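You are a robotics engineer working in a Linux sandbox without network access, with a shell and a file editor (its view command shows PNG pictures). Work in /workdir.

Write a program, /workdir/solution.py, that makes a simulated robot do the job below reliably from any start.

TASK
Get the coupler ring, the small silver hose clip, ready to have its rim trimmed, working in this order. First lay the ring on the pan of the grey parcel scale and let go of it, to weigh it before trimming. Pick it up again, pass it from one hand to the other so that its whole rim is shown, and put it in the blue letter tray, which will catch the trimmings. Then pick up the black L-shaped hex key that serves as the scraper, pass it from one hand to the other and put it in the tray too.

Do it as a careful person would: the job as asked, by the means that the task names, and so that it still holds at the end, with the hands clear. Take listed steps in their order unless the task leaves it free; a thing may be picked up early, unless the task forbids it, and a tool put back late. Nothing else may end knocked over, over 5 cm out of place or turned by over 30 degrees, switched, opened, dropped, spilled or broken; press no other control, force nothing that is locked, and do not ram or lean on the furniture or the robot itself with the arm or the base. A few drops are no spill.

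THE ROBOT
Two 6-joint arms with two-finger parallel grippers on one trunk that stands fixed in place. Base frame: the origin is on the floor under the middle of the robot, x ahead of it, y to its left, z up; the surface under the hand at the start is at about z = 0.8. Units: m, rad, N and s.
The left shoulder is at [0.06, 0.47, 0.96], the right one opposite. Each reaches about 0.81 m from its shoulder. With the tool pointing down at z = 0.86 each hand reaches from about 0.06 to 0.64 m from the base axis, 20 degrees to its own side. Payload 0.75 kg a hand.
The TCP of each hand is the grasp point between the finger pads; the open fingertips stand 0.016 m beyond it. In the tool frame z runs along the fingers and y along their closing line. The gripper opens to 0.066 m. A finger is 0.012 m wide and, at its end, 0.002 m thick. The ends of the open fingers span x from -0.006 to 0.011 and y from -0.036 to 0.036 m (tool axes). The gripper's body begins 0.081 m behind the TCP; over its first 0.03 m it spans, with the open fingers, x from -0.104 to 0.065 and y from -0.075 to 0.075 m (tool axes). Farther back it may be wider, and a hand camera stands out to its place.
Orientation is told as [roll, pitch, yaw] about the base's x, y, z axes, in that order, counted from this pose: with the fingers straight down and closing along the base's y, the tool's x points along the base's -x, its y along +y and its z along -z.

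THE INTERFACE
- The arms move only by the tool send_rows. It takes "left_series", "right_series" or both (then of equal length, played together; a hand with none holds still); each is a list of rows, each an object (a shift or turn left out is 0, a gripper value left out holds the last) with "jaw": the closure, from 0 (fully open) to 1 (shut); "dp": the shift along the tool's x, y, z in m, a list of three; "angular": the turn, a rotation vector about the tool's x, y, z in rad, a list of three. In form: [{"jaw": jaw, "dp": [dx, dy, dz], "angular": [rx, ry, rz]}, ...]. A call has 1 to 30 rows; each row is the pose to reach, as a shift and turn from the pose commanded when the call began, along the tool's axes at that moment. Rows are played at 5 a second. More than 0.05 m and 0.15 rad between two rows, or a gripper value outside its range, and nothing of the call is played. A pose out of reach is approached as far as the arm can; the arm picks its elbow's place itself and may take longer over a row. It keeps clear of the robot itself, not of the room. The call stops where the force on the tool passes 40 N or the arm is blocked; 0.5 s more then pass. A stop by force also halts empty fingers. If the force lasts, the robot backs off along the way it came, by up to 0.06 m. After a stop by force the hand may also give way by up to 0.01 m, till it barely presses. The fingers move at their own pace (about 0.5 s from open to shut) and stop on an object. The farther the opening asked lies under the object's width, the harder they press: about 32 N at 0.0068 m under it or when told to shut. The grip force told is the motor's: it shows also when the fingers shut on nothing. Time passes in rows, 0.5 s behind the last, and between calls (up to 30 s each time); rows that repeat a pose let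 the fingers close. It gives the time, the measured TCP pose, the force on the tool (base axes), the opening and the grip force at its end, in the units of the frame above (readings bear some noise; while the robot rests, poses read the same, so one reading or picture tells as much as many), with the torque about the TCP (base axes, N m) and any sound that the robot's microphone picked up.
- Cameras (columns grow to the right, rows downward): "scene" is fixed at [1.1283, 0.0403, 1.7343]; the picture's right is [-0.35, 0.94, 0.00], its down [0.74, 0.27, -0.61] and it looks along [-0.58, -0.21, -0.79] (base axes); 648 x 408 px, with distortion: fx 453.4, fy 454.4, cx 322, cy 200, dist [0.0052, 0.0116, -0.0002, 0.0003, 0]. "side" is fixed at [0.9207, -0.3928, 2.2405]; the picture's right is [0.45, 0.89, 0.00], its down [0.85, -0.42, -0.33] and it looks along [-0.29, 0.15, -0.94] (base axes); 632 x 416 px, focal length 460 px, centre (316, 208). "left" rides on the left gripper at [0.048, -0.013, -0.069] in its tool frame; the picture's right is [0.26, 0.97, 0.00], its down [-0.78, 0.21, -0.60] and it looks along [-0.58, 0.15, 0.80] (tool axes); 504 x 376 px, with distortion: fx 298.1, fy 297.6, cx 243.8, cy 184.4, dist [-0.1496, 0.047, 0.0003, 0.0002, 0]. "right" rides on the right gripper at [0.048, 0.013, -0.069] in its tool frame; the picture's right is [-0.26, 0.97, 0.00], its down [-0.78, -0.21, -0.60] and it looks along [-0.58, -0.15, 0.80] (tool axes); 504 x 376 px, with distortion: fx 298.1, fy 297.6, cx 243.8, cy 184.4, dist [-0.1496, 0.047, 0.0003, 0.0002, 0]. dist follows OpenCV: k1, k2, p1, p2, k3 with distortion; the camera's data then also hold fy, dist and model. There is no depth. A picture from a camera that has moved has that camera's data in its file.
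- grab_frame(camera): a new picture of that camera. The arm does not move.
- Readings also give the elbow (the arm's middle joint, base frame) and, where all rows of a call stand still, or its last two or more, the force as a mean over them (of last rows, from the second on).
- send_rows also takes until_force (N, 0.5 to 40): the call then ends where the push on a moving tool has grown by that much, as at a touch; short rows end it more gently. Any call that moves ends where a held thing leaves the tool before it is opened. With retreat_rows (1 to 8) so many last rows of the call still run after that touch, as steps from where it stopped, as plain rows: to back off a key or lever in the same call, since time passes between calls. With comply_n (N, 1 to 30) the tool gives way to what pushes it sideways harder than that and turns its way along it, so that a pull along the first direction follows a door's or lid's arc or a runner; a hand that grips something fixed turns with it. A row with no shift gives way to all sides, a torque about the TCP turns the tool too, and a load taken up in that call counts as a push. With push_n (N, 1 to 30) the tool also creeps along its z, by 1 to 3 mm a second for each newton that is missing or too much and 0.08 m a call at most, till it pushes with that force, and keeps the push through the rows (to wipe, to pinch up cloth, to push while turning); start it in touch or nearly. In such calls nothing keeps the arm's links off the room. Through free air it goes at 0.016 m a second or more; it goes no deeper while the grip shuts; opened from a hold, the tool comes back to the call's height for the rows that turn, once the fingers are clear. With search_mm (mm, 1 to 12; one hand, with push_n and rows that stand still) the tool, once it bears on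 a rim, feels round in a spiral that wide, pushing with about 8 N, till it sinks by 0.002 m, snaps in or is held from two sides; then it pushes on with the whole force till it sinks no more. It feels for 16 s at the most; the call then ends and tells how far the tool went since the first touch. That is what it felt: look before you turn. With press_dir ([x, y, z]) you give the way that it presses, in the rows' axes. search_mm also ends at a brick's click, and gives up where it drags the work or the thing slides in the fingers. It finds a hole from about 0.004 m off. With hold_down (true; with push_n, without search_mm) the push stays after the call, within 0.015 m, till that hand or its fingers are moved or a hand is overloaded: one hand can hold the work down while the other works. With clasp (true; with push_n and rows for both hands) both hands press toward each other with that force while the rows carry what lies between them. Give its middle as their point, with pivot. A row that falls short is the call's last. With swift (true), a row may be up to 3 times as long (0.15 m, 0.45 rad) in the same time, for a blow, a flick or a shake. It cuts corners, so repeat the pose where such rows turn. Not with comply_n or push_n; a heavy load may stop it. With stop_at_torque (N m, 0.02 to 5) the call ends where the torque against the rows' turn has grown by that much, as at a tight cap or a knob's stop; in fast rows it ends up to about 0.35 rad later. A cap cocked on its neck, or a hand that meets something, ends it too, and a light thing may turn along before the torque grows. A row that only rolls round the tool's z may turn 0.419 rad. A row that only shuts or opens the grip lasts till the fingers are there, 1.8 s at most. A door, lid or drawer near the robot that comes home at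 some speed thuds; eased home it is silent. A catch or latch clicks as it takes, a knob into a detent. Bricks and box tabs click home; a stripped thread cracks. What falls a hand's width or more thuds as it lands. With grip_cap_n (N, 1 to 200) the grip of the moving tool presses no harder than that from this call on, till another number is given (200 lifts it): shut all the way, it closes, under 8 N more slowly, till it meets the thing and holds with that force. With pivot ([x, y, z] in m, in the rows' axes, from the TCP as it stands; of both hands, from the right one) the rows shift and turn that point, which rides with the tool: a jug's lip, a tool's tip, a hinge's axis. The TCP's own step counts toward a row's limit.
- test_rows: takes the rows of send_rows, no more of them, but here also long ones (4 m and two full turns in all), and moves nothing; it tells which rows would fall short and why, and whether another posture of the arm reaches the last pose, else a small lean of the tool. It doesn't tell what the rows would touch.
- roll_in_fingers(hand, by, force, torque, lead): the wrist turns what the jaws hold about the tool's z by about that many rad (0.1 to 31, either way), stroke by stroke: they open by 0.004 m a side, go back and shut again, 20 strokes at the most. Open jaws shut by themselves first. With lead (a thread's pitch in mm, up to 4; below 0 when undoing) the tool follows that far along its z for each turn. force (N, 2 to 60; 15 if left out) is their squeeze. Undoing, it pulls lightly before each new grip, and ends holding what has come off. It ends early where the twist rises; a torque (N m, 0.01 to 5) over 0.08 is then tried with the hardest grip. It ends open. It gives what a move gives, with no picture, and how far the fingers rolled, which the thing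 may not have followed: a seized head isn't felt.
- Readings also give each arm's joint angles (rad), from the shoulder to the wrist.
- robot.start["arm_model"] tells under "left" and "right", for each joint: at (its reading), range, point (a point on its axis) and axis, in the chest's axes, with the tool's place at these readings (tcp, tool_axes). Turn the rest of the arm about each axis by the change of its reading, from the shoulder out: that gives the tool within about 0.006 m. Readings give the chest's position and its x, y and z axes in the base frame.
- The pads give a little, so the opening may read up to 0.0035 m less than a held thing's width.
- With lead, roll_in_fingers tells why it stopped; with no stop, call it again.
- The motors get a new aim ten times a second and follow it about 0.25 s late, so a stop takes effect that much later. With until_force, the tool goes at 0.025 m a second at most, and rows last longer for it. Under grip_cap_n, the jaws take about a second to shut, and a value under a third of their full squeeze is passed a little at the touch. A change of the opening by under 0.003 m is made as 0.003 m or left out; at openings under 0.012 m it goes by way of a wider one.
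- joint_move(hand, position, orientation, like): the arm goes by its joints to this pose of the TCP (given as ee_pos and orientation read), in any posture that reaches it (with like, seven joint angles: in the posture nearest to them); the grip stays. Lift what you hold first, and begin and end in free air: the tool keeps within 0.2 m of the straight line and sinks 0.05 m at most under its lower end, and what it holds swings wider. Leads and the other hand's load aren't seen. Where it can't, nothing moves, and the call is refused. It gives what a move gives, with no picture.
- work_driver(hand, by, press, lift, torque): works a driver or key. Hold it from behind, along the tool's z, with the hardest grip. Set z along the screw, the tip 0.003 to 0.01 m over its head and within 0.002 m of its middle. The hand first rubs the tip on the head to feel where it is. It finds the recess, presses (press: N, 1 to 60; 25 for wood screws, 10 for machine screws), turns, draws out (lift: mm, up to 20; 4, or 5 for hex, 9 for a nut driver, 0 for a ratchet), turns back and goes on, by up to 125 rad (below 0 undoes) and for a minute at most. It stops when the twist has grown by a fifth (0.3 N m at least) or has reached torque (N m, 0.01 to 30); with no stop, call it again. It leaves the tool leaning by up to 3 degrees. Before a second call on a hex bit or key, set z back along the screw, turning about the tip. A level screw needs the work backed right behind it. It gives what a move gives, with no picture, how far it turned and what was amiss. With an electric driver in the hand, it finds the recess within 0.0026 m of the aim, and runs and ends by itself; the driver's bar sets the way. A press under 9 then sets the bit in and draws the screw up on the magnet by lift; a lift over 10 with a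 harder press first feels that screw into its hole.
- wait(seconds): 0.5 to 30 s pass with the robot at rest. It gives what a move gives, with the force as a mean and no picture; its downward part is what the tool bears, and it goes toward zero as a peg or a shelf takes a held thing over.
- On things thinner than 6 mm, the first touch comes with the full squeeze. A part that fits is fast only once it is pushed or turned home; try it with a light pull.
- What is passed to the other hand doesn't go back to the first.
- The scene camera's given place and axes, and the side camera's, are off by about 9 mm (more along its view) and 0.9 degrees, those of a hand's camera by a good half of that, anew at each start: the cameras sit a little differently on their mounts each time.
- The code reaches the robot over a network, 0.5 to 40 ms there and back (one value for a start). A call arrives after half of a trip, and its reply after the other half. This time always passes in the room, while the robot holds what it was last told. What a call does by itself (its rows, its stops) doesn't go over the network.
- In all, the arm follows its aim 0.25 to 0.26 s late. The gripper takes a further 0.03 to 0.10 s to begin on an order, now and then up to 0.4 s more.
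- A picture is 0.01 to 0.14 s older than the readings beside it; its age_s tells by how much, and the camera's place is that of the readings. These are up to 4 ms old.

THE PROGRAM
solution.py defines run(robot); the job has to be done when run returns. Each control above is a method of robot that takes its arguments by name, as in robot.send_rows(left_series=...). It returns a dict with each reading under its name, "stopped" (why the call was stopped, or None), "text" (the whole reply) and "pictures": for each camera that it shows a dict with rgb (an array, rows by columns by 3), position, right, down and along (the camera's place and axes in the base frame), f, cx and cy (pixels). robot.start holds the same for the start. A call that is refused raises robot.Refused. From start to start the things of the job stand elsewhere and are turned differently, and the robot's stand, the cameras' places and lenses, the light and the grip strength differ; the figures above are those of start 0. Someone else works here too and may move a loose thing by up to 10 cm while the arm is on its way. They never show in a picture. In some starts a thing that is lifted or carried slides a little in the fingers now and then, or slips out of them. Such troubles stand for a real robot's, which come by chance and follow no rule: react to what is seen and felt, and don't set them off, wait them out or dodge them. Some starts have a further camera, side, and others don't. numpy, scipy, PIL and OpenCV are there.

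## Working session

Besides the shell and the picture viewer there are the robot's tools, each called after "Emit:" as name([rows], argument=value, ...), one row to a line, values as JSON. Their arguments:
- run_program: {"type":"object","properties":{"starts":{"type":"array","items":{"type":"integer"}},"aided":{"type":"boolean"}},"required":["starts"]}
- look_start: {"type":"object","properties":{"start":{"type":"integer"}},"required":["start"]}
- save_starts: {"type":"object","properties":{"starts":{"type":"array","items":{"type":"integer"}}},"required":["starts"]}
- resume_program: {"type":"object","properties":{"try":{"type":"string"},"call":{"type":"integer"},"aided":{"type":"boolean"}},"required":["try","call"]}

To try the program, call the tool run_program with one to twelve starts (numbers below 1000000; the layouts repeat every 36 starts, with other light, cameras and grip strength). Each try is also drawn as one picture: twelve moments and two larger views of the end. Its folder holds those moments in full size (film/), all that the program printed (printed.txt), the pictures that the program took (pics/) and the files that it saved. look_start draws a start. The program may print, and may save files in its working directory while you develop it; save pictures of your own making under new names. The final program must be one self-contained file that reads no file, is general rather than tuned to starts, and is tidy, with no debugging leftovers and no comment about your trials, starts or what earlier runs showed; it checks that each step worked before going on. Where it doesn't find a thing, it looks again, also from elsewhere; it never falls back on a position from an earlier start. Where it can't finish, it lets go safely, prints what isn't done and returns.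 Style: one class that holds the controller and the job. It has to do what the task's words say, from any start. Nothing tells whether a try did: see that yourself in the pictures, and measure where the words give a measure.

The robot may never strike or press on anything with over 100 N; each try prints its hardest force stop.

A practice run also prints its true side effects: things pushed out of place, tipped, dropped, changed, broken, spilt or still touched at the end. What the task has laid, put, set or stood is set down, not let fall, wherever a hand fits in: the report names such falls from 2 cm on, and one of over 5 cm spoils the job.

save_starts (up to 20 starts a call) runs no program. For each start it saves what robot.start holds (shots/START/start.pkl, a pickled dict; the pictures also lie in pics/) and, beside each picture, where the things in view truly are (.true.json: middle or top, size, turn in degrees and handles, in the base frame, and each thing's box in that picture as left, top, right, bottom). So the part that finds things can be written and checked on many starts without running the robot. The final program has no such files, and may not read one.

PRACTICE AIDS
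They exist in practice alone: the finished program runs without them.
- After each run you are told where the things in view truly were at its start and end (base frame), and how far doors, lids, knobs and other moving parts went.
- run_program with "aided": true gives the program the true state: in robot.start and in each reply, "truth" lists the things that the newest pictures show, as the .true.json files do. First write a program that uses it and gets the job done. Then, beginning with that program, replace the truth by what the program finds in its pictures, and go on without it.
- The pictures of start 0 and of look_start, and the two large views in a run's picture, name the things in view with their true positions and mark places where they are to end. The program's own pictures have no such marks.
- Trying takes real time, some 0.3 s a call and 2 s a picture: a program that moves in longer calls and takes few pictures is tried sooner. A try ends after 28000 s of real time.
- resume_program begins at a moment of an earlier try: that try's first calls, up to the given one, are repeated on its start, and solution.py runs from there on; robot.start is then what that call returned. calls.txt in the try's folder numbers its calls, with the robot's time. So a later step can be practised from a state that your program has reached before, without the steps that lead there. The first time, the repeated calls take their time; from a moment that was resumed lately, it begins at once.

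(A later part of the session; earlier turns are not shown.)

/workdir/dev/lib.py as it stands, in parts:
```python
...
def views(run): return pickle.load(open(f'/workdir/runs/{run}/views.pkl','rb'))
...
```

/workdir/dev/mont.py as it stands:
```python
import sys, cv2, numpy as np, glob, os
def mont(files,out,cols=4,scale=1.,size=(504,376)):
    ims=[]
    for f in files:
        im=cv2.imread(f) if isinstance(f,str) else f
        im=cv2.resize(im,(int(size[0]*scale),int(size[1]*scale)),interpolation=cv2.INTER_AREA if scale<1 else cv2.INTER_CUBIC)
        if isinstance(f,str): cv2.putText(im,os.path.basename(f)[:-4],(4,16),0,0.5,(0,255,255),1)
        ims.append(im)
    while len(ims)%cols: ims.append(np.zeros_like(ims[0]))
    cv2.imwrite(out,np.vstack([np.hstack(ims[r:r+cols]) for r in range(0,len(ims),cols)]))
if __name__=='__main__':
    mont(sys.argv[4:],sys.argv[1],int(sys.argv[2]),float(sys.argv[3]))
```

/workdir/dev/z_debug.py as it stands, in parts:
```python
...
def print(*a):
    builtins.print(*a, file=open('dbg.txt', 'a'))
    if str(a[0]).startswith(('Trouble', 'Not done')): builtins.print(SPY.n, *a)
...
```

```bash
cd /workdir && cat src/a_geometry.py src/a_kinematics.py src/d_grips.py
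```

```text
"""Weighs the hose clip, then passes it and the hex key from hand to hand into the letter tray.

Poses are 4x4 matrices in the base frame; units are m, rad, N and s. The fixed camera gives rough
places, and each hand's own camera guides its fingers over the last centimetres.
"""
from itertools import product
from types import SimpleNamespace

import cv2
import numpy as np
from scipy.ndimage import gaussian_filter1d, map_coordinates
from scipy.spatial import cKDTree
from scipy.spatial.transform import Rotation

HANDS = ("left", "right")
OTHER = {"left": "right", "right": "left"}
SIDE = {"left": 1, "right": -1}
UP = np.array([0.0, 0.0, 1.0])

# The arms.
SHOULDER = {"left": np.array([0.06, 0.47, 0.96]), "right": np.array([0.06, -0.47, 0.96])}
UPPER_ARM, FOREARM, WRIST_TO_TCP = 0.3059, 0.3, 0.1997
MAX_STRETCH = 0.6025
FINGERS_DOWN = np.diag([-1.0, 1.0, -1.0])
FULL_OPENING = 0.066
TIP_Z = 0.0166
PAD_X = (-0.00115, 0.00865)
PAD_MIDDLE = 0.0035
PLATE_EDGE, PLATE_Z = 0.178, 0.828
# How far an aim has to lead each joint to move it up (first row) and down against its friction.
JOINT_LAG = np.array([[0.004, 0.033, 0.012, 0.007, 0.005, 0.004], [-0.003, 0.0, -0.005, -0.006, -0.008, -0.004]])
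LAG_SPREAD = np.array([0.005, 0.025, 0.01, 0.008, 0.008, 0.01])
JOINT_TOPS = np.array([np.inf, np.inf, -0.1, 3.03, 2.19, 3.03])

# The things.
TABLE_Z = 0.8
RING_RADIUS, RING_WALL, RING_BAND, RING_HEIGHT = 0.0203, 0.0009, 0.009, 0.012
KEY_LONG, KEY_SHORT, KEY_BEND, KEY_THICK = 0.0925, 0.0335, 0.007, 0.005
SCALE_SIZE = np.array([0.22, 0.17, 0.018])
TRAY_SIZE = np.array([0.343, 0.251, 0.065])
TRAY_FLOOR = 0.004
PAN_MIDDLE, PAN_HALF = np.array([0.018, 0.0, 0.0]), np.array([0.07, 0.073])
TRAY_INNER_HALF = np.array([0.165, 0.12])
KEY_GIVER_AT, KEY_RECEIVER_AT = 0.017, 0.052

# The job.
MEETING_POINT = np.array([0.42, 0.0, 0.97])
DOWN_STEP = 0.004
TOO_COSTLY = 30
ATTEMPTS = 8


# ---------------------------------------------------------------- geometry

def unit(vector):
    vector = np.asarray(vector, float)
    return vector / (np.linalg.norm(vector, axis=-1, keepdims=True) + 1e-12)


def turn(x=0.0, y=0.0, z=0.0):
    return Rotation.from_rotvec([x, y, z]).as_matrix()


def rotation_vector(rotation):
    return Rotation.from_matrix(rotation).as_rotvec()


def pose_of(position=(0, 0, 0), rotation=np.eye(3)):
    """One pose, or many from many positions or rotations."""
    pose = np.zeros(np.broadcast_shapes(np.shape(position)[:-1], np.shape(rotation)[:-2]) + (4, 4))
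    pose[..., :3, :3], pose[..., :3, 3], pose[..., 3, 3] = rotation, position, 1
    return pose


def shifted(pose, shift):
    """The pose moved along the base's axes."""
    return pose_of(pose[..., :3, 3] + shift, pose[..., :3, :3])


def to_base(pose, points):
    origin = pose[:3, 3] if pose.ndim == 2 else pose[:, None, :3, 3]
    return np.asarray(points) @ np.swapaxes(pose[..., :3, :3], -1, -2) + origin


def to_local(pose, points):
    return (np.asarray(points) - pose[:3, 3]) @ pose[:3, :3]


def distance(pose, other):
    return np.linalg.norm(pose[:3, 3] - other[:3, 3])


def angle_between(poses, other):
    trace = (poses[..., :3, :3] * other[:3, :3]).sum((-1, -2))
    return np.arccos(np.clip((trace - 1) / 2, -1, 1))


def yaw_of(vector):
    return np.arctan2(vector[1], vector[0])


def levelled(pose, pivot):
    """The pose, turned about a point the shortest way that stands its z axis upright."""
    normal = pose[:3, 2] * np.sign(pose[2, 2])
    rotation = turn(*unit(np.cross(normal, UP)) * np.arccos(min(normal[2], 1.0)))
    return pose_of(pivot + rotation @ (pose[:3, 3] - pivot), rotation @ pose[:3, :3])


def beyond(pose, half, points):
    """How far points lie outside an oblong about a pose; below zero inside it."""
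    return (np.abs(to_local(pose, points)[..., :2]) - half).max(-1)


def excess(value, scale):
    """A cost that is zero up to zero and 1 at the scale."""
    return (np.maximum(value, 0) / scale) ** 2


def grid(*axes):
    return np.stack(np.meshgrid(*axes, indexing="ij"), -1).reshape(-1, len(axes))


def span(half, step):
    count = int(round(half / step))
    return np.arange(-count, count + 1) * step


# ---------------------------------------------------------------- the arms
# Joint angles: waist, upper arm's rise, elbow, forearm roll, wrist bend, hand roll.

def wrist_vector(hand, poses):
    return poses[..., :3, 3] - WRIST_TO_TCP * poses[..., :3, 2] - SHOULDER[hand]


def joints_for(hand, poses):
    """Joint angles, elbow up, for one tool pose or many."""
    def angle_about(axis, start, end):
        return np.arctan2((np.cross(start, end) * axis).sum(-1), (start * end).sum(-1))

    wrist, fingers = wrist_vector(hand, poses), poses[..., :3, 2]
    waist = np.arctan2(wrist[..., 1], wrist[..., 0])
    rise = np.arcsin(unit(wrist)[..., 2])
    length = np.clip(np.linalg.norm(wrist, axis=-1), 0.05, UPPER_ARM + FOREARM - 1e-6)
    upper = rise + np.arccos((UPPER_ARM ** 2 + length ** 2 - FOREARM ** 2) / (2 * UPPER_ARM * length))
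    fore = rise - np.arccos((FOREARM ** 2 + length ** 2 - UPPER_ARM ** 2) / (2 * FOREARM * length))
    forearm = np.stack([np.cos(waist) * np.cos(fore), np.sin(waist) * np.cos(fore), np.sin(fore)], -1)
    hinge = unit(np.cross(forearm, fingers))
    return np.stack([waist, upper, fore - upper, angle_about(forearm, np.cross(UP, wrist), hinge),
                     np.arccos(np.clip((forearm * fingers).sum(-1), -1, 1)),
                     angle_about(fingers, hinge, poses[..., :3, 1])], -1)


def pose_for(hand, joints):
    waist, upper, elbow, forearm_roll, bend, roll = joints
    upper_arm = turn(z=waist) @ turn(y=-upper)
    forearm = upper_arm @ turn(y=-elbow)
    tool = forearm @ turn(x=forearm_roll) @ turn(y=bend + np.pi / 2) @ turn(z=roll)
    return pose_of(SHOULDER[hand] + UPPER_ARM * upper_arm[:, 0] + FOREARM * forearm[:, 0] + WRIST_TO_TCP * tool[:, 2], tool)


def pulled_in(hand, pose, stretch=MAX_STRETCH):
    """The pose, drawn level towards the shoulder as far as the arm needs to reach it."""
    wrist = wrist_vector(hand, pose)
    level = wrist * [1, 1, 0]
    over = np.linalg.norm(level) - np.sqrt(max(stretch ** 2 - wrist[2] ** 2, 0.0))
    return shifted(pose, -unit(level) * max(over, 0.0))


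def tool_rotation(heading, tilt=0.0, lean=0.0):
    """Fingers down with the camera behind them, tilted towards the heading, leant to its left."""
    return turn(z=heading) @ turn(y=-tilt) @ turn(x=lean) @ FINGERS_DOWN


def strain(hand, poses):
    """The cost of tool poses near or past the arm's limits."""
    joints = joints_for(hand, poses)
    stretch = np.linalg.norm(wrist_vector(hand, poses), axis=-1)
    return (excess(stretch - 0.585, 0.012) + excess(stretch - 0.599, 0.0007) + excess(0.27 - stretch, 0.01)
            + excess(np.abs(joints[..., 3]) - 2.2, 0.1) + excess(np.abs(joints[..., 5]) - 2.6, 0.06)
            + excess(joints[..., 4] - 2.0, 0.03) + excess(0.35 - joints[..., 4], 0.04))


def joint_path(hand, start, goal):
    """Joint angles along the way: straight if the tool turns little, else evenly in the joints."""
    share = np.linspace(0, 1, 61)[:, None]
    if angle_between(start, goal) > 0.35 or distance(start, goal) > 0.2:
        return joints_for(hand, start) * (1 - share) + joints_for(hand, goal) * share
    turns = Rotation.from_rotvec(share * rotation_vector(goal[:3, :3] @ start[:3, :3].T)).as_matrix()
    return joints_for(hand, pose_of(start[:3, 3] * (1 - share) + goal[:3, 3] * share, turns @ start[:3, :3]))


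def rows_along(start, poses):
    """Poses for the rows that follow a dense way from the start, slowing down towards its end."""
    rows = [start]
    for pose in poses:
        left = distance(pose, poses[-1]) + 0.3 * angle_between(pose, poses[-1])
        size = max(distance(pose, rows[-1]) / 0.03, angle_between(pose, rows[-1]) / 0.09)
        if size > np.clip(left / 0.08, 0.4, 1) or pose is poses[-1]:
            step, parts = np.linalg.inv(rows[-1]) @ pose, int(size / 1.6) + 1
            rows += [rows[-1] @ pose_of(step[:3, 3] * share, turn(*rotation_vector(step[:3, :3]) * share))
                     for share in np.arange(1, parts + 1) / parts]
    return rows[1:]


def finger_points(opening):
    """Points on the fingers' surfaces, in the tool frame; the first four are the tips."""
    return np.array([[x, side * (opening / 2 + 0.002 + 0.43 * back), TIP_Z - back]
                     for back in (0, 0.015, 0.03, 0.045) for side in (-1, 1)
                     for x in (PAD_X[0] - 0.35 * back, PAD_X[1] + 0.2 * back)])


BODY_POINTS = np.vstack([grid([-0.03, 0.03], span(0.075, 0.015), [-0.081]),
                         grid([-0.104, -0.085, -0.065, 0.048, 0.065], [-0.022, 0, 0.022], [-0.081]),
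                         grid([-0.104, 0.065], [-0.022, 0.022], [-0.111]),
                         grid([0.04, 0.056], [-0.02, 0, 0.02], [-0.062])])


# ---------------------------------------------------------------- things and grips

def describe_things():
    """The ring, the key, the scale and the tray; their poses are filled in as they are seen."""
    ring = SimpleNamespace(
        name="ring", outline=ring_outline, candidates=ring_candidates, signed=False, sure=0.13, borne_out=0.35,
        middle=np.zeros(3), pivot=np.zeros(3), height=RING_HEIGHT, widths=(0.036, 0.053), opening=FULL_OPENING,
        tilts=(0.07, 0.07, 0.1),
        body=np.vstack([RING_RIMS[::2], [[0, 0, 0], [0.028, 0.014, 0], [0.028, -0.008, 0]]]),
        pose=None, receiver=None)
    key = SimpleNamespace(
        name="key", outline=key_outline, candidates=key_candidates, signed=True, sure=0.55, borne_out=0.45,
        middle=np.array([0.055, 0.008, 0]), pivot=np.array([KEY_GIVER_AT, 0, 0]), height=KEY_THICK,
        widths=(0.003, 0.009), opening=0.024, tilts=(0.06, 0.02, 0.1),
        body=np.vstack([key_axis(0.008)[first::2] + (first - 0.5) * KEY_THICK * UP for first in (0, 1)]),
        pose=None, receiver=None)
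    scale = SimpleNamespace(name="scale", outline=scale_outline, image=lambda view: view.light, signed=False,
                            size=SCALE_SIZE, middle=pose_of(PAN_MIDDLE), inner=PAN_HALF, floor=SCALE_SIZE[2], pose=None, surveyor=None)
    tray = SimpleNamespace(name="tray", outline=tray_outline, image=not_blue, signed=True,
                           size=TRAY_SIZE, middle=np.eye(4), inner=TRAY_INNER_HALF, floor=TRAY_FLOOR, pose=None, surveyor=None)
    return ring, key, scale, tray


def standing_grip(point, height, rotation):
    """The tool pose with its pads about a point at this height over a surface, and its tips on that surface."""
    slope = np.abs(rotation[2])
    depth = max((height - (PAD_X[1] - PAD_X[0]) / 2 * slope[0]) / slope[2], 0.0)
    return pose_of(point - rotation @ [PAD_MIDDLE, 0, TIP_Z - depth], rotation)


def housing_angle(ring, closing):
    return np.degrees(np.arccos(np.clip(np.abs(closing @ ring[:3, 0]), 0, 1)))


def ring_grips(ring):
    """Grips across the ring with their costs; the best leave the housing just clear, so a second hand fits too."""
    grips, costs = [], []
    for heading, tilt in product(np.radians(np.arange(0, 360, 8)), np.radians(np.arange(-25, 55, 5))):
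        grips.append(standing_grip(ring[:3, 3], RING_HEIGHT / 2, tool_rotation(heading, tilt)))
        costs.append(np.interp(housing_angle(ring, grips[-1][:3, 1]), [0, 15, 45, 58, 64, 90], [4, 6, 6, 0, 0, 1.5])
                     + (tilt / 0.35) ** 2 + 0.3 * (tilt < 0))
    return np.array(grips), np.array(costs)


def key_grips(key, for_passing):
    """Grips on the key with their costs; for passing, only those at its straight end."""
    places = [([KEY_GIVER_AT, 0, 0], 0)]
    if not for_passing:
        places += [([x, 0, 0], 0) for x in (0.035, 0.055, 0.072)] + [([KEY_LONG, 0.023, 0], 1)]
    grips, costs = [], []
    for (point, axis), back, tilt, lean in product(places, (0, np.pi), span(0.44, 0.088), span(0.26, 0.087)):
        rotation = tool_rotation(yaw_of(key[:3, axis]) + back, tilt, lean)
        grips.append(standing_grip(to_base(key, point), KEY_THICK / 2, rotation))
        costs.append((tilt / 0.25) ** 2 + (lean / 0.12) ** 2 + 2.5 * (back > 0)
                     + (0 if for_passing else 20 * abs(point[0] - 0.055)))
    return np.array(grips), np.array(costs)


def taking_grips(thing):
    """The receiving hand's grips in the thing's frame, square to its plane and from either side of it."""
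    if thing.name == "key":
        return [pose_of([KEY_RECEIVER_AT, 0, 0], turn(z=np.pi) @ turn(x=flip)) for flip in (0, np.pi)]
    return [pose_of(rotation=turn(z=roll) @ turn(x=flip)) for roll in np.radians(np.arange(0, 360, 4)) for flip in (0, np.pi)]
```

```bash
cd /workdir && cat src/b_vision.py src/c_finders.py
```

```text
# ---------------------------------------------------------------- pictures

def make_view(picture, mount=None):
    """A picture with its camera; mount corrects the camera's pose in its own frame."""
    axes = np.column_stack([picture["right"], picture["down"], picture["along"]])
    pose = pose_of(picture["position"], Rotation.from_matrix(axes).as_matrix())
    rgb = np.asarray(picture["rgb"], np.float32)
    return SimpleNamespace(
        rgb=rgb, light=(rgb.max(2) + rgb.mean(2)) / 2, free=np.ones(rgb.shape[:2], np.float32),
        pose=pose if mount is None else pose @ mount,
        focal=np.array([picture["f"], picture.get("fy", picture["f"])]),
        centre=np.array([picture["cx"], picture["cy"]]), dist=picture.get("dist", (0, 0)))


def project(view, points):
    local = to_local(view.pose, points)
    flat = local[..., :2] / np.maximum(local[..., 2:], 1e-3)
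    r2 = np.minimum((flat ** 2).sum(-1, keepdims=True), 2.0)
    return flat * (1 + r2 * (view.dist[0] + r2 * view.dist[1])) * view.focal + view.centre


def pixel_size(view, point):
    return np.linalg.norm(point - view.pose[:3, 3]) / view.focal[0]


def sample(image, pixels, order=1):
    return map_coordinates(image, [pixels[..., 1], pixels[..., 0]], order=order)


def blurred(image, sigma):
    return cv2.GaussianBlur(image, (0, 0), sigma)


def gradient_of(image):
    return cv2.Sobel(image, -1, 1, 0, scale=0.125) + 1j * cv2.Sobel(image, -1, 0, 1, scale=0.125)


def edge_field(image, free, signed):
    """Edge normals as a complex image whose length tends to 1 where they stand out of the grain.

    Unsigned, it has the doubled angle and answers to thin lines as well as to steps.
    """
    smooth = blurred(image, 0.7)
    field = gradient_of(smooth)
    if not signed:
        xx, xy, yy = (cv2.Sobel(smooth, -1, 2 - k, k, scale=0.25) for k in range(3))
        field = field ** 2 + 1.5 * (xx - yy + 2j * xy) * (xx + yy)
    size = np.abs(field) if signed else np.sqrt(np.abs(field))
    grain = 2 * np.median(size[free > 0]) + 0.6 if free.any() else 1.0
    contrast = np.hypot(cv2.dilate(size, np.ones((3, 3))), grain)
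    return field / contrast ** (1 if signed else 2) * cv2.erode(free, np.ones((5, 5)))


def flatten(view, image, plane, half, step):
    """The image as it lies on the xy plane of a pose (rows along x), and where it is seen."""
    xs, ys = span(half[0], step), span(half[1], step)
    points = to_base(plane, grid(xs, ys, [0.0])).reshape(len(xs), len(ys), 3)
    pixels = project(view, points).astype(np.float32)
    flat = cv2.remap(image, pixels, None, cv2.INTER_LINEAR, borderMode=cv2.BORDER_REPLICATE)
    return flat, cv2.remap(view.free, pixels, None, cv2.INTER_NEAREST), points


def correlate(image, kernel):
    return cv2.filter2D(np.float32(image), -1, np.float32(kernel), borderType=cv2.BORDER_CONSTANT)


def peaks(score, count, gap):
    """Indices of the highest places of a score image, at least gap pixels apart."""
    score, found = score.copy(), []
    for _ in range(count):
        row, column = np.unravel_index(score.argmax(), score.shape)
        found.append((row, column))
        cv2.circle(score, (int(column), int(row)), int(gap), -9.0, -1)
    return found


# ---------------------------------------------------------------- outlines
# An outline is a set of points on a thing's edges and, for each, a second point just outside it
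# in the picture. It is given in the thing's own frame, for an eye at a place in that frame.

RING_RIMS = np.array([[(RING_RADIUS + RING_WALL) * np.cos(angle), (RING_RADIUS + RING_WALL) * np.sin(angle), z]
                      for z in (-RING_BAND / 2, RING_BAND / 2) for angle in np.radians(np.arange(0, 360, 20))])
HOUSING = (grid([0.0207, 0.0277], [-0.008, 0.008], [-0.0047, 0.0047]), grid([0.0215, 0.0275], [0.009, 0.0145], [-0.003, 0.003]))


def seen_from(eye, points, tangents, outward):
    across = unit(np.cross(tangents, points - eye))
    return points, points + 1e-4 * across * np.sign((across * outward).sum(1))[:, None]


def finger_corners(side, opening):
    """One finger's outline in the tool frame: inner root, the tip's two ends, outer root."""
    y = side * opening / 2
    inner, outer = np.array([PAD_X[0], y, TIP_Z]), np.array([PAD_X[1], y + side * 0.002, TIP_Z])
    return [inner + 0.03 * np.array([-0.348, side * 0.093, -1]), inner, np.array([PAD_X[1], y, TIP_Z]),
            outer, outer + 0.022 * np.array([0.203, side * 0.429, -1])]


def finger_outline(eye, opening):
    parts = []
    for side in (-1, 1):
        root, inner, tip, outer, back = finger_corners(side, opening)
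        for start, end, outward in ((root, inner, (-1, -side, 0)), (inner, tip, (0, -side, 1)),
                                    (outer, back, (0, side, 1))):
            points = start + np.linspace(0.12, 0.88, 10)[:, None] * (end - start)
            parts.append(seen_from(eye, points, end - start, np.array(outward)))
    return tuple(np.vstack(part) for part in zip(*parts))


def ring_outline(eye):
    """The ring lies about its middle, with its axis along z."""
    angles = np.linspace(0, 2 * np.pi, 48, endpoint=False)
    outward = np.column_stack([np.cos(angles), np.sin(angles), 0 * angles])
    rise = np.sign(eye[2]) * RING_BAND / 2 * UP
    near = outward @ eye > RING_RADIUS
    lower = outward * (RING_RADIUS + np.where(near, 0.5, -0.5)[:, None] * RING_WALL) - rise
    at_rim = lower + (eye - lower) * (2 * rise[2] / (eye[2] + rise[2]))
    shown = near | (np.hypot(at_rim[:, 0], at_rim[:, 1]) < RING_RADIUS - 0.0015)
    shown &= np.linalg.norm(np.cross(unit(lower - eye), unit(outward * RING_RADIUS + rise - eye)), axis=1) > 0.012
    points = np.vstack([outward * RING_RADIUS + rise, lower[shown]])
    outward = np.vstack([outward, outward[shown]])
    return seen_from(eye, points, np.cross(UP, outward), outward)


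def key_axis(step=0.003):
    """The key's middle line: from its straight end along x, then round the bend along y."""
    long = np.arange(0, KEY_LONG - KEY_BEND, step)
    arc = np.linspace(0, np.pi / 2, 5)
    short = np.linspace(KEY_BEND + step, KEY_SHORT, 9)
    x = np.r_[long, KEY_LONG - KEY_BEND * (1 - np.sin(arc)), KEY_LONG + 0 * short]
    return np.column_stack([x, np.r_[0 * long, KEY_BEND * (1 - np.cos(arc)), short], 0 * x])


def key_outline(eye):
    axis = key_axis()
    tangents = unit(np.gradient(axis, axis=0))
    across = unit(np.cross(tangents, axis - eye))
    points, outward = [axis[1:-1] + s * 0.54 * KEY_THICK * across[1:-1] for s in (-1, 1)], [-across[1:-1], across[1:-1]]
    for end, way in ((0, -1), (-1, 1)):
        beyond = unit(np.cross(across[end], axis[end] - eye))
        beyond *= np.sign(beyond @ tangents[end]) * way
        bulge = beyond - tangents[end] * (beyond @ tangents[end])
        points.append(axis[end] + 0.48 * KEY_THICK * unit(bulge) + span(0.0008, 0.0004)[:, None] * across[end])
        outward.append(np.tile(beyond, (5, 1)))
    points = np.vstack(points)
    return points, points + 1e-4 * np.vstack(outward)


def box_outline(eye, size, heights):
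    """The silhouette of a box on z = 0 with sides of these heights, without its corners."""
    parts = []
    for (axis, way), height in zip(product((0, 1), (-1, 1)), heights):
        outward, along = np.eye(3)[axis] * way, np.eye(3)[1 - axis]
        points = outward * size[axis] / 2 + np.linspace(-1, 1, 20)[:, None] * along * (size[1 - axis] / 2 - 0.02)
        facing = outward @ eye > size[axis] / 2
        parts.append(seen_from(eye, points + (0 if facing else height) * UP, along, outward))
    return tuple(np.vstack(part) for part in zip(*parts))


def scale_outline(eye):
    return box_outline(eye, SCALE_SIZE, [SCALE_SIZE[2]] * 4)


def tray_outline(eye):
    return box_outline(eye, TRAY_SIZE, [TRAY_FLOOR] + [TRAY_SIZE[2]] * 3)


def outline_pixels(view, pose, outline):
    points, outside = outline(to_local(pose, view.pose[:3, 3]))
    pixels = project(view, to_base(pose, points))
    return points, pixels, unit(project(view, to_base(pose, outside)) - pixels)


def edge_match(field, pixels, normals, signed):
    """How well an edge field agrees with outward normals: brighter outside if signed, else either way."""
    normals = normals[..., 0] + 1j * normals[..., 1]
    return (sample(field, pixels) * np.conj(normals if signed else normals ** 2)).real


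def best_shift(view, outline, pose, shifts, signed):
    """The pose, shifted to where its outline lies best on the picture's edges; small shifts win ties."""
    field = edge_field(view.light, view.free, signed)
    points, _, normals = outline_pixels(view, pose, outline)
    points = to_base(pose, points)
    sigma = max(0.7, 0.0007 / pixel_size(view, points.mean(0)))
    field = blurred(field.real, sigma) + 1j * blurred(field.imag, sigma)
    scores = np.concatenate([edge_match(field, project(view, points + part[:, None]), normals, signed).mean(1)
                             for part in np.array_split(shifts, len(shifts) // 4000 + 1)])
    size = (shifts ** 2).sum(1)
    return shifted(pose, shifts[(scores * (1 - 0.2 * size / size.max())).argmax()])


def fit_outline(view, outline, pose, spread, reaches, signed, image=None, expected=None):
    """Fits a pose to the edges near its outline; spread tells how far it may be from the expected one.

    The result has the pose, the share of the outline that is in view and how well that share is borne out.
    """
    field = edge_field(view.light if image is None else image, view.free, signed)
    expected = pose if expected is None else expected
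    stiffness = 1 / np.asarray(spread) ** 2
    for reach in reaches:
        points, pixels, normals = outline_pixels(view, pose, outline)
        steps = span(reach + 2, 0.5)
        match = edge_match(field, pixels[:, None] + steps[:, None] * normals[:, None], normals[:, None], signed)
        match = gaussian_filter1d(match, 2.0, axis=1)
        best = np.clip((match * np.exp(-0.3 * (steps / reach) ** 2)).argmax(1), 1, len(steps) - 2)
        before, at, after = (match[np.arange(len(best)), best + k] for k in (-1, 0, 1))
        between = np.clip((after - before) / np.maximum(4 * at - 2 * before - 2 * after, 1e-6), -2, 2)
        targets = pixels + (steps[best] + 0.5 * between)[:, None] * normals
        strength = np.clip(at, 0, 1) ** 2
        for _ in range(4):
            pixels = project(view, to_base(pose, points))
            misses = ((targets - pixels) * normals).sum(1)
            nudges = [np.tile(axis, (len(points), 1)) for axis in np.eye(3)] + [np.cross(axis, points) for axis in np.eye(3)]
            slopes = np.array([((project(view, to_base(pose, points + 1e-4 * nudge)) - pixels) * normals).sum(1) * 1e4
                               for nudge in nudges])
            weights = strength / (1 + (2.5 * misses / reach) ** 2) ** 2 / max(1.0, reach / 2) ** 2
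            back = np.linalg.inv(pose) @ expected
            step = np.linalg.solve(slopes * weights @ slopes.T + np.diag(stiffness),
                                   slopes @ (weights * misses) + stiffness * np.r_[back[:3, 3], rotation_vector(back[:3, :3])])
            pose = pose @ pose_of(step[:3], turn(*step[3:]))
    _, pixels, normals = outline_pixels(view, pose, outline)
    shown = sample(cv2.erode(view.free, np.ones((5, 5))), pixels, 0) > 0
    match = edge_match(field, pixels[:, None] + span(1, 1)[:, None] * normals[:, None], normals[:, None], signed)
    return SimpleNamespace(pose=pose, shown=shown.mean(), support=match.max(1)[shown].mean() if shown.any() else 0.0)


def mask_fingers(view, tool, opening):
    """Marks the hand's own fingers as not seen."""
    for side in (-1, 1):
        root, inner, tip, outer, back = finger_corners(side, opening)
        steps = np.linspace(0, 1, 12)[:, None]
        border = np.vstack([inner + (root - inner) * 2.2 * steps[::-1], tip, outer + (back - outer) * 3 * steps])
        pixels = project(view, to_base(tool, border))
        height, width = view.free.shape
        polygon = np.int32(np.clip(np.vstack([pixels, [width / 2 + side * width, 2 * height]]), -4000, 4000))
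        cv2.fillPoly(view.free, [polygon], 0.0)
        cv2.polylines(view.free, [polygon], True, 0.0, 5)


def camera_mount(picture, tool, opening):
    """The correction of a hand camera's pose that puts the fingers where the picture shows them."""
    view = make_view(picture)
    frame = pose_of(view.pose[:3, 3], tool[:3, :3])
    origin = to_local(tool, frame[:3, 3])

    def outline(eye):
        return tuple(part - origin for part in finger_outline(eye + origin, opening))

    guess = best_shift(view, outline, frame, grid(*[span(0.015, 0.001)] * 3), True)
    fit = fit_outline(view, outline, guess, [0.005] * 3 + [0.006] * 3, (5, 3, 2, 2), True, expected=frame)
    fit.mount = np.linalg.inv(view.pose) @ frame @ np.linalg.inv(fit.pose) @ view.pose
    return fit


# ---------------------------------------------------------------- finding things

def search_step(view, plane):
    return np.clip(pixel_size(view, plane[:3, 3]) * 0.75, 0.0006, 0.0015)


def ring_candidates(view, plane, half, count):
    """Likely poses of a ring whose middle lies about on the plane, with their scores."""
    step = search_step(view, plane)
    x, y = np.meshgrid(*[span(RING_RADIUS + 10 * step, step)] * 2, indexing="ij")
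    off = (np.hypot(x, y) - RING_RADIUS) / step
    band = np.exp(-off ** 2 / 6) - 0.3 * np.exp(-off ** 2 / 40)
    kernel = band * np.exp(2j * np.arctan2(x, y)) / band.clip(0).sum()
    flat, seen, points = flatten(view, view.light, plane, half, step)
    field = edge_field(flat, seen, False)
    score = correlate(field.real, kernel.real) + correlate(field.imag, kernel.imag)
    return [(pose_of(points[at], plane[:3, :3]), score[at]) for at in peaks(score, count, 0.025 / step)]


def housing_turn(view, ring, trust=0.0):
    """The ring's pose, turned so that x points to its screw housing and y to the screw's head.

    With trust, the given turn is kept unless another one fits the edges better by that much.
    """
    field = edge_field(view.light, view.free, False)
    band = cv2.convexHull(np.int32(project(view, to_base(ring, RING_RIMS))))
    outside = cv2.fillConvexPoly(np.ones_like(view.free), band, 0.0)
    field *= cv2.erode(outside, np.ones((3, 3)))
    turns, scores = [], []
    for angle, flip in product(np.radians(np.arange(-180, 180, 4)), (0, np.pi)):
        turns.append(pose_of(rotation=turn(z=angle) @ turn(x=flip)))
        pixels, normals = map(np.vstack, zip(*(hull_edges(project(view, to_base(ring @ turns[-1], part))) for part in HOUSING)))
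        match = edge_match(field, pixels[:, None] + span(1, 1)[:, None] * normals[:, None], normals[:, None], False)
        scores.append(match.max(1).mean() / (0.3 + sample(outside, pixels, 0).mean()) + trust * (abs(angle) < 0.3))
    return ring @ turns[np.argmax(scores)]


def hull_edges(pixels):
    """Points along the convex hull of pixels, and its normals there."""
    corners = cv2.convexHull(np.float32(pixels))[:, 0]
    sides = np.roll(corners, -1, 0) - corners
    ends = np.cumsum(np.linalg.norm(sides, axis=1))
    along = np.arange(0, ends[-1], 1.0)
    side = np.searchsorted(ends, along)
    return corners[side] + sides[side] - unit(sides)[side] * (ends[side] - along)[:, None], unit(sides)[side, ::-1] * [1, -1]


def key_candidates(view, plane, half, count):
    """Likely poses of a key that lies about on the plane, on either of its sides, with their scores.

    A key is a dark line that stops at both ends; parts of it may be lost against a dark ground.
    """
    step = max(search_step(view, plane), 0.001)
    flat, seen, points = flatten(view, view.light, plane, half, step)
    flat = blurred(flat, 0.6)
    disc = cv2.getStructuringElement(cv2.MORPH_ELLIPSE, (int(0.006 / step) * 2 + 1,) * 2)
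    around = cv2.morphologyEx(flat, cv2.MORPH_CLOSE, disc)
    ground = np.percentile(flat[seen > 0], 75) + 1 if seen.any() else 255
    line = np.clip(3 * (1 - flat / (around + 1)) - 0.4, 0, 1) * np.clip(4 * around / ground - 1, 0, 1) * seen
    bright = (1 - line) * np.clip(4 * flat / ground - 1.8, 0, 1) * seen
    middle, size = np.array([0.055, 0.008, 0]), len(span(0.08, step))
    axis = key_axis() - middle
    past_ends = [axis[0] - [[0.006, 0, 0], [0.02, 0, 0]], axis[-1] + [[0, 0.006, 0], [0, 0.02, 0]]]

    def distance_to(curves, frame):
        image = np.ones((size, size), np.uint8)
        cv2.polylines(image, [np.int32(np.round((c @ frame.T)[:, 1::-1] / step + size // 2)) for c in curves], False, 0)
        return cv2.distanceTransform(image, cv2.DIST_L2, 3) * step

    frames = [turn(z=yaw) @ turn(x=flip) for yaw, flip in product(np.radians(np.arange(0, 360, 5)), (0, np.pi))]
    best, which = np.full(flat.shape, -9, np.float32), np.zeros(flat.shape, int)
    for index, frame in enumerate(frames):
        off = distance_to([axis], frame)
        on, beside, past = off < 0.0016, (off > 0.006) & (off < 0.012), distance_to(past_ends, frame) < 0.003
        score = correlate(line - bright, on / on.sum()) - correlate(line, 2 * beside / beside.sum() + past / past.sum())
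        which[score > best] = index
        best = np.maximum(best, score)
    return [(pose_of(points[at], plane[:3, :3] @ frames[which[at]]) @ pose_of(-middle), best[at])
            for at in peaks(best, count, 0.02 / step)]


def refit(view, thing, guesses, slack, tilts):
    """Fits a thing that lies within slack of one of the guessed poses, tilted about its axes by about tilts.

    The first guess is the likeliest, so another one has to fit clearly better.
    """
    along = unit(to_base(guesses[0], thing.middle) - view.pose[:3, 3])
    right = unit(np.cross(view.pose[:3, 1], along))
    shifts = grid(span(slack, 0.0015), span(slack, 0.0015), span(slack, 0.004)) @ [right, np.cross(along, right), along]
    fits = [fit_outline(view, thing.outline, best_shift(view, thing.outline, guess, shifts, thing.signed),
                        [slack / 2] * 3 + list(tilts), (6, 3, 2), thing.signed, expected=guess) for guess in guesses]
    return max(fits, key=lambda fit: fit.support * fit.shown ** 0.5 + 0.06 * (fit is fits[0]))


def box_candidates(view, image, box, plane, half, yaws):
    """Likely poses of a box that stands on the plane, by the edges of its silhouette."""
    step, size = 0.004, 161
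    flat, seen, points = flatten(view, blurred(image, 0.7), plane, half, step)
    field = edge_field(flat, seen, box.signed)
    eye, scores = to_local(plane, view.pose[:3, 3]), []
    for yaw in yaws:
        on, outside = (part @ turn(z=yaw).T for part in box.outline(eye @ turn(z=yaw)))
        on, outside = ((eye + (part - eye) * eye[2] / (eye[2] - part[:, 2:]))[:, :2] for part in (on, outside))
        kernel = np.zeros((size, size), complex)
        np.add.at(kernel, tuple(np.clip(np.int32(np.round(on / step)) + size // 2, 0, size - 1).T),
                  (unit(outside - on) @ [1j, 1]) ** (1 if box.signed else 2))
        scores.append(sum(correlate(part(field), blurred(part(kernel).copy(), 1.0)) for part in (np.real, np.imag)))
    scores = np.array(scores)
    best = np.where(beyond(plane, half - 0.22, points) < 0, scores.max(0), -9)
    return [pose_of(points[at], turn(z=yaws[scores[:, at[0], at[1]].argmax()])) for at in peaks(best, 10, 4)]


def find_box(view, box, centre, half, yaws=np.radians(np.arange(0, 360, 3)), tilt=0.01):
    """The best fit of a box on the table within half of the centre, seen by a camera that may be off by tilt."""
    image = box.image(view)
    spread, reaches = [0.03, 0.03, 0.3 * tilt, tilt, tilt, 0.1], (6, 3, 2) if tilt <= 0.01 else (20, 10, 5, 3, 2)
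    poses = box_candidates(view, image, box, pose_of([*centre[:2], TABLE_Z]), np.add(half, 0.22), yaws)
    return max((fit_outline(view, box.outline, pose, spread, reaches, box.signed, image) for pose in poses),
               key=lambda fit: fit.support * fit.shown ** 0.5)


def display_behind(view, scale):
    """The scale's pose, turned so that x points away from the end with the display and the keys."""
    detail = np.abs(gradient_of(blurred(view.light, 0.7)))
    end = grid(np.arange(-0.1, -0.07, 0.002), span(0.065, 0.002), [SCALE_SIZE[2]])
    return max((scale, scale @ pose_of(rotation=turn(z=np.pi))),
               key=lambda pose: np.percentile(sample(detail, project(view, to_base(pose, end))), 75))


def not_blue(view):
    """An image in which blue things are dark, with their slots filled."""
    red, green, blue = np.moveaxis(blurred(view.rgb, 0.6), 2, 0)
    share = np.clip((blue - (red + green) / 2) / (blue + 15), 0, 0.3)
    return 300 * (0.3 - cv2.morphologyEx(share, cv2.MORPH_CLOSE, np.ones((5, 5))))
```

```bash
cd /workdir && awk '/pick_up.*key/{f=1} f' runs/009_start6/dbg.txt | cut -c1-170 | head -60
```

```text
[110] t179 pick_up right key
  [114] look_closer key sup 0.79 shown 1.00 moved [ -3.8 -16.4  -9.8] rot [ 0.  1. -0.] hturn -0
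  [116] look_closer key sup 0.08 shown 1.00 moved [10.7 -3.3  3.4] rot [ 0. -0. -3.] hturn -3
Trouble in passing the key and putting it in the tray: the key is no longer where it was
[116] t192 recover 
[119] t196 find key
  [123] sight key q 0.71 sup 0.87 shown 0.86 at [0.326 0.183 0.806] off [-57.  24.  14.]
[123] t205 survey left tray
    box now [0.722 0.141]
[123] t205 pick_up right key
  [127] look_closer key sup 0.89 shown 1.00 moved [ -0.2 -25.3  -5.9] rot [0. 1. 1.] hturn 1
  [129] look_closer key sup 0.88 shown 1.00 moved [-0.3  0.9 -2.8] rot [ 0.  2. -0.] hturn -0
  [132] look_closer key sup 0.85 shown 0.78 moved [-1.8 -2.4 -2.6] rot [0. 1. 0.] hturn 0
  [141] touched, off goal mm [-1.4 -0.6 -1.5] tilt 15
  [142] grasp w 0.0043 in hand [19.8 -0.  10.6]
  [144] look_at_hold key sup 0.60 shown 0.35 moved [-1.1  2.9  1.2] rot [  0. -35.  -0.] hturn -0
[144] t231 hand_over right key
  [147] look_at_hold key sup 0.57 shown 0.36 moved [0.4 0.  0.2] rot [ 0. -0. -0.] hturn -0
  [151] watch key sup 0.62 shown 1.00 moved [-18.8  25.5 -10.2] rot [1. 0. 1.] hturn 1
    (move took 7 calls, left 6.6 mm of 3.6)
  [159] watch key sup 0.34 shown 1.00 moved [5.2 0.4 9. ] rot [  0. -11.   0.] hturn 0
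Trouble in passing the key and putting it in the tray: the left hand doesn't see the key in the other hand
[159] t265 recover 
[161] t269 hand_over right key
  [165] look_at_hold key sup 0.56 shown 0.36 moved [0.2 0.1 0.1] rot [ 0. -0. -0.] hturn -0
  [169] watch key sup 0.59 shown 1.00 moved [-19.   27.   -7.8] rot [1. 0. 1.] hturn 1
  [176] watch key sup 0.27 shown 1.00 moved [-5.6 -5.3  5.1] rot [-0. -1. -0.] hturn -0
Trouble in passing the key and putting it in the tray: the left hand doesn't see the key in the other hand
[176] t304 recover 
[178] t307 hand_over right key
  [182] look_at_hold key sup 0.54 shown 0.36 moved [0.2 0.2 0.1] rot [ 0. -0. -0.] hturn -0
  [186] watch key sup 0.59 shown 1.00 moved [-18.9  28.3 -10.7] rot [1. 0. 1.] hturn 1
    (move took 7 calls, left 4.5 mm of 3.6)
  [194] watch key sup 0.36 shown 1.00 moved [ 3.6 -2.9  8.2] rot [ 0. -4.  0.] hturn 0
Trouble in passing the key and putting it in the tray: the left hand doesn't see the key in the other hand
[194] t343 recover 
[196] t347 hand_over right key
  [200] look_at_hold key sup 0.56 shown 0.36 moved [ 0.3  0.1 -0. ] rot [ 0. -0. -0.] hturn -0
  [204] watch key sup 0.57 shown 1.00 moved [-19.4  28.3  -5.2] rot [1. 0. 1.] hturn 1
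  [210] watch key sup 0.28 shown 1.00 moved [-7.6 -6.1  3.1] rot [-0. -2.  0.] hturn 0
Trouble in passing the key and putting it in the tray: the left hand doesn't see the key in the other hand
[210] t381 recover 
[212] t385 hand_over right key
  [216] look_at_hold key sup 0.60 shown 0.36 moved [0.2 0.1 0.1] rot [ 0. -0. -1.] hturn -1
  [220] watch key sup 0.59 shown 1.00 moved [-19.1  29.7  -9.5] rot [1. 0. 1.] hturn 1
    (move took 7 calls, left 6.7 mm of 3.6)
  [228] watch key sup 0.41 shown 1.00 moved [ 2.4 -3.4 11.9] rot [ 0. -0.  0.] hturn 0
Trouble in passing the key and putting it in the tray: the left hand doesn't see the key in the other hand
[228] t421 recover 
[230] t425 hand_over right key
  [234] look_at_hold key sup 0.62 shown 0.35 moved [-0.1  0.2 -0.4] rot [ 0.  0. -0.] hturn -0
  [238] watch key sup 0.58 shown 1.00 moved [-18.8  28.5  -8.6] rot [1. 0. 1.] hturn 1
  [244] watch key sup 0.34 shown 1.00 moved [ 1.7 -4.   7.7] rot [ 0. -4.  0.] hturn 0
Trouble in passing the key and putting it in the tray: the left hand doesn't see the key in the other hand
[244] t458 recover 
[246] t462 hand_over right key
  [250] look_at_hold key sup 0.64 shown 0.34 moved [-0.5 -0.3 -0.2] rot [-0. -0.  0.] hturn 0
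  [254] watch key sup 0.55 shown 1.00 moved [-18.3  19.9 -15.1] rot [1. 0. 1.] hturn 1
  [259] watch key sup 0.25 shown 1.00 moved [-5.  -4.5  7.8] rot [ 0. -2. -0.] hturn -0
Trouble in passing the key and putting it in the tray: the left hand doesn't see the key in the other hand
```

```bash
cd /workdir && python3 dev/mont.py v/a.png 3 1 runs/009_start6/ov_{132,144,147,151,159,176}.jpg
```

```text
(no output)
```

View /workdir/v/a.png

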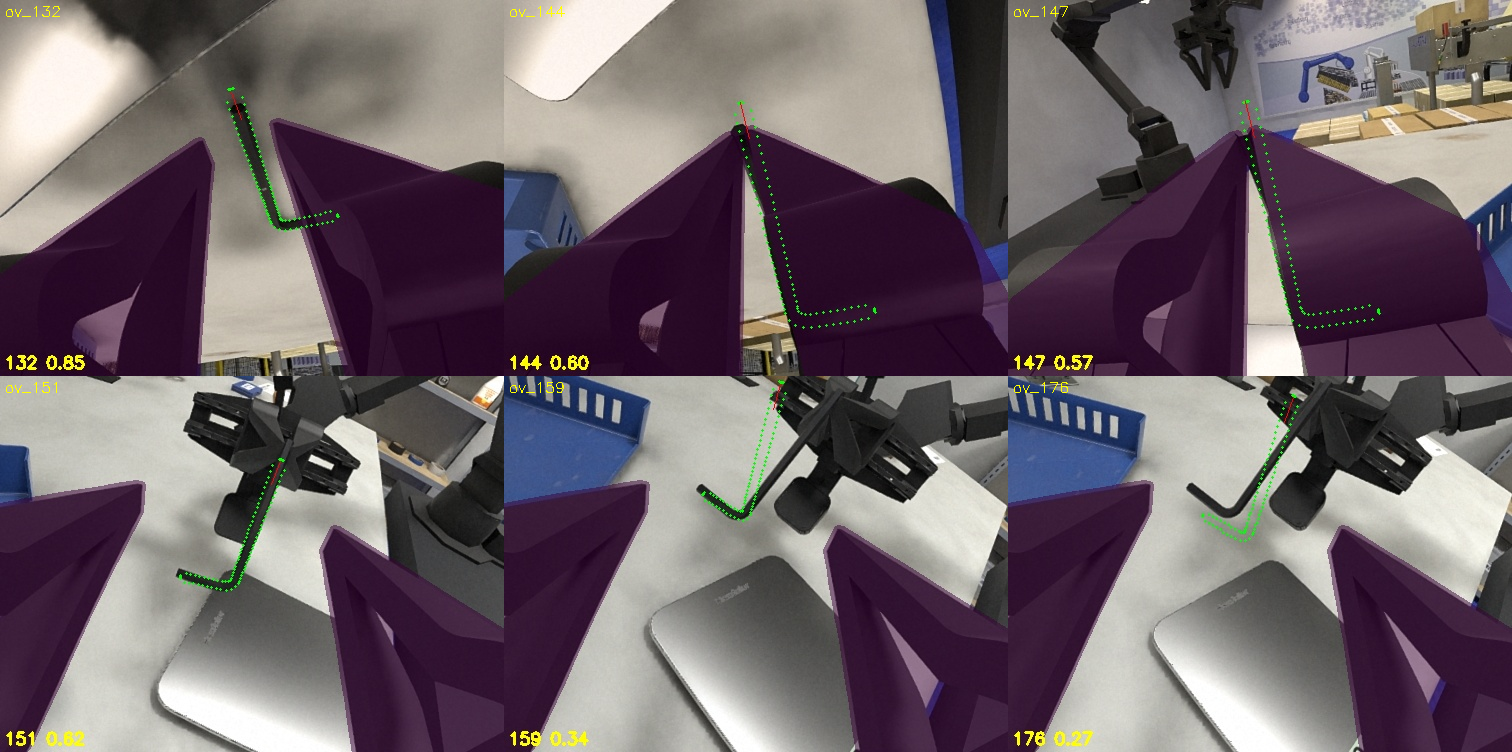

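```bash
cd /workdir && cat dev/lib.py dev/t_truth.py; python3 - <<'E'
import pickle
V=pickle.load(open('runs/009_start6/views.pkl','rb'))
for v in V:
    if v['n'] in (132,144,151,159):
        print(v['n'], [t for t in v['truth'] if 'key' in str(t).lower()])
E
```

```text
import sys, pickle, json, glob, time, os
os.chdir('/workdir'); sys.path.insert(0,'/workdir/dev')
from mont import mont
exec(''.join(open(f).read() for f in sorted(glob.glob('/workdir/src/[a-y]_*.py'))))
np.set_printoptions(precision=4,suppress=True,linewidth=170)
def start(i): return pickle.load(open(f'/workdir/shots/{i}/start.pkl','rb'))
def truths(i):
    T={}
    for f in glob.glob(f'/workdir/shots/{i}/pics/*.true.json'):
        for t in json.load(open(f))['things']: T[t['name']]=t
    return T
def tool_of(r,h): return pose_of(r[h+'_ee_pos'],Rotation.from_euler('xyz',r[h+'_orientation']).as_matrix()@FINGERS_DOWN)
def bgr(v): return np.ascontiguousarray(np.uint8(v.rgb[...,::-1]))
def draw(v,items,z=2,mask=True):
    im=bgr(v)
    if mask: im[v.free==0]=im[v.free==0]//2+np.uint8([40,0,40])
    im=cv2.resize(im,None,fx=z,fy=z,interpolation=cv2.INTER_CUBIC)
    for pose,ol,col in items:
        _,px,n=outline_pixels(v,pose,ol)
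        for p in px:
            if np.abs(p).max()<3000: cv2.circle(im,tuple(np.int32(np.round((p+.5)*z-.5))),1,col,-1)
    return im
def views(run): return pickle.load(open(f'/workdir/runs/{run}/views.pkl','rb'))
def view_of(d,run=None):
    rgb=np.float32(d['rgb']); hand=rgb.shape[1]==504
    i=int(run.split('start')[1]) if run else 0
    c=d.get('cam') or (lambda p:dict(focal=np.array([p['f'],p.get('fy',p['f'])]),centre=np.array([p['cx'],p['cy']]),dist=p.get('dist',(0,0))))(start(i%36)['pictures']['left' if hand else 'scene'])
    return SimpleNamespace(rgb=rgb,light=(rgb.max(2)+rgb.mean(2))/2,free=np.float32(d['free']),pose=d['pose'],**c)
def crop(im,v,pt,z,r=110):
    c=np.int32(project(v,pt)*z); im=cv2.copyMakeBorder(im,r*z,r*z,r*z,r*z,0); c=np.clip(c,0,[504*z,376*z])
    return im[c[1]:c[1]+2*r*z,c[0]:c[0]+2*r*z]
import sys,pickle
L=pickle.load(open('/workdir/runs/'+sys.argv[1]+'/log.pkl','rb')); last={}
for n,name,kw,r in L:
    for t in r.get('truth') or []:
        if any(a in t['name'] for a in sys.argv[2:]):
            s=(t.get('centre') or t.get('top'),t['yaw'],t.get('tilt'))
            if last.get(t['name'])!=s: print(n,t['name'],*s); last[t['name']]=s
132 [{'name': 'hex key', 'centre': [0.31, 0.167, 0.802], 'size': [0.095, 0.036, 0.005], 'yaw': 70.0, 'tilt': 0, 'foot_top_z': [0.8, 0.805], 'handles': [[0.321, 0.152, 0.802]]}]
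144 [{'name': 'hex key', 'centre': [0.306, 0.158, 0.912], 'size': [0.095, 0.036, 0.005], 'yaw': 70.0, 'tilt': 1, 'foot_top_z': [0.909, 0.915], 'handles': [[0.317, 0.144, 0.912]]}]
151 [{'name': 'hex key', 'centre': [0.433, 0.024, 0.962], 'size': [0.095, 0.036, 0.005], 'yaw': 99.0, 'tilt': 124, 'foot_top_z': [0.92, 1.003], 'handles': [[0.419, 0.016, 0.969]]}]
159 [{'name': 'hex key', 'centre': [0.433, 0.023, 0.966], 'size': [0.095, 0.036, 0.005], 'yaw': 99.0, 'tilt': 124, 'foot_top_z': [0.925, 1.007], 'handles': [[0.419, 0.015, 0.973]]}]
```

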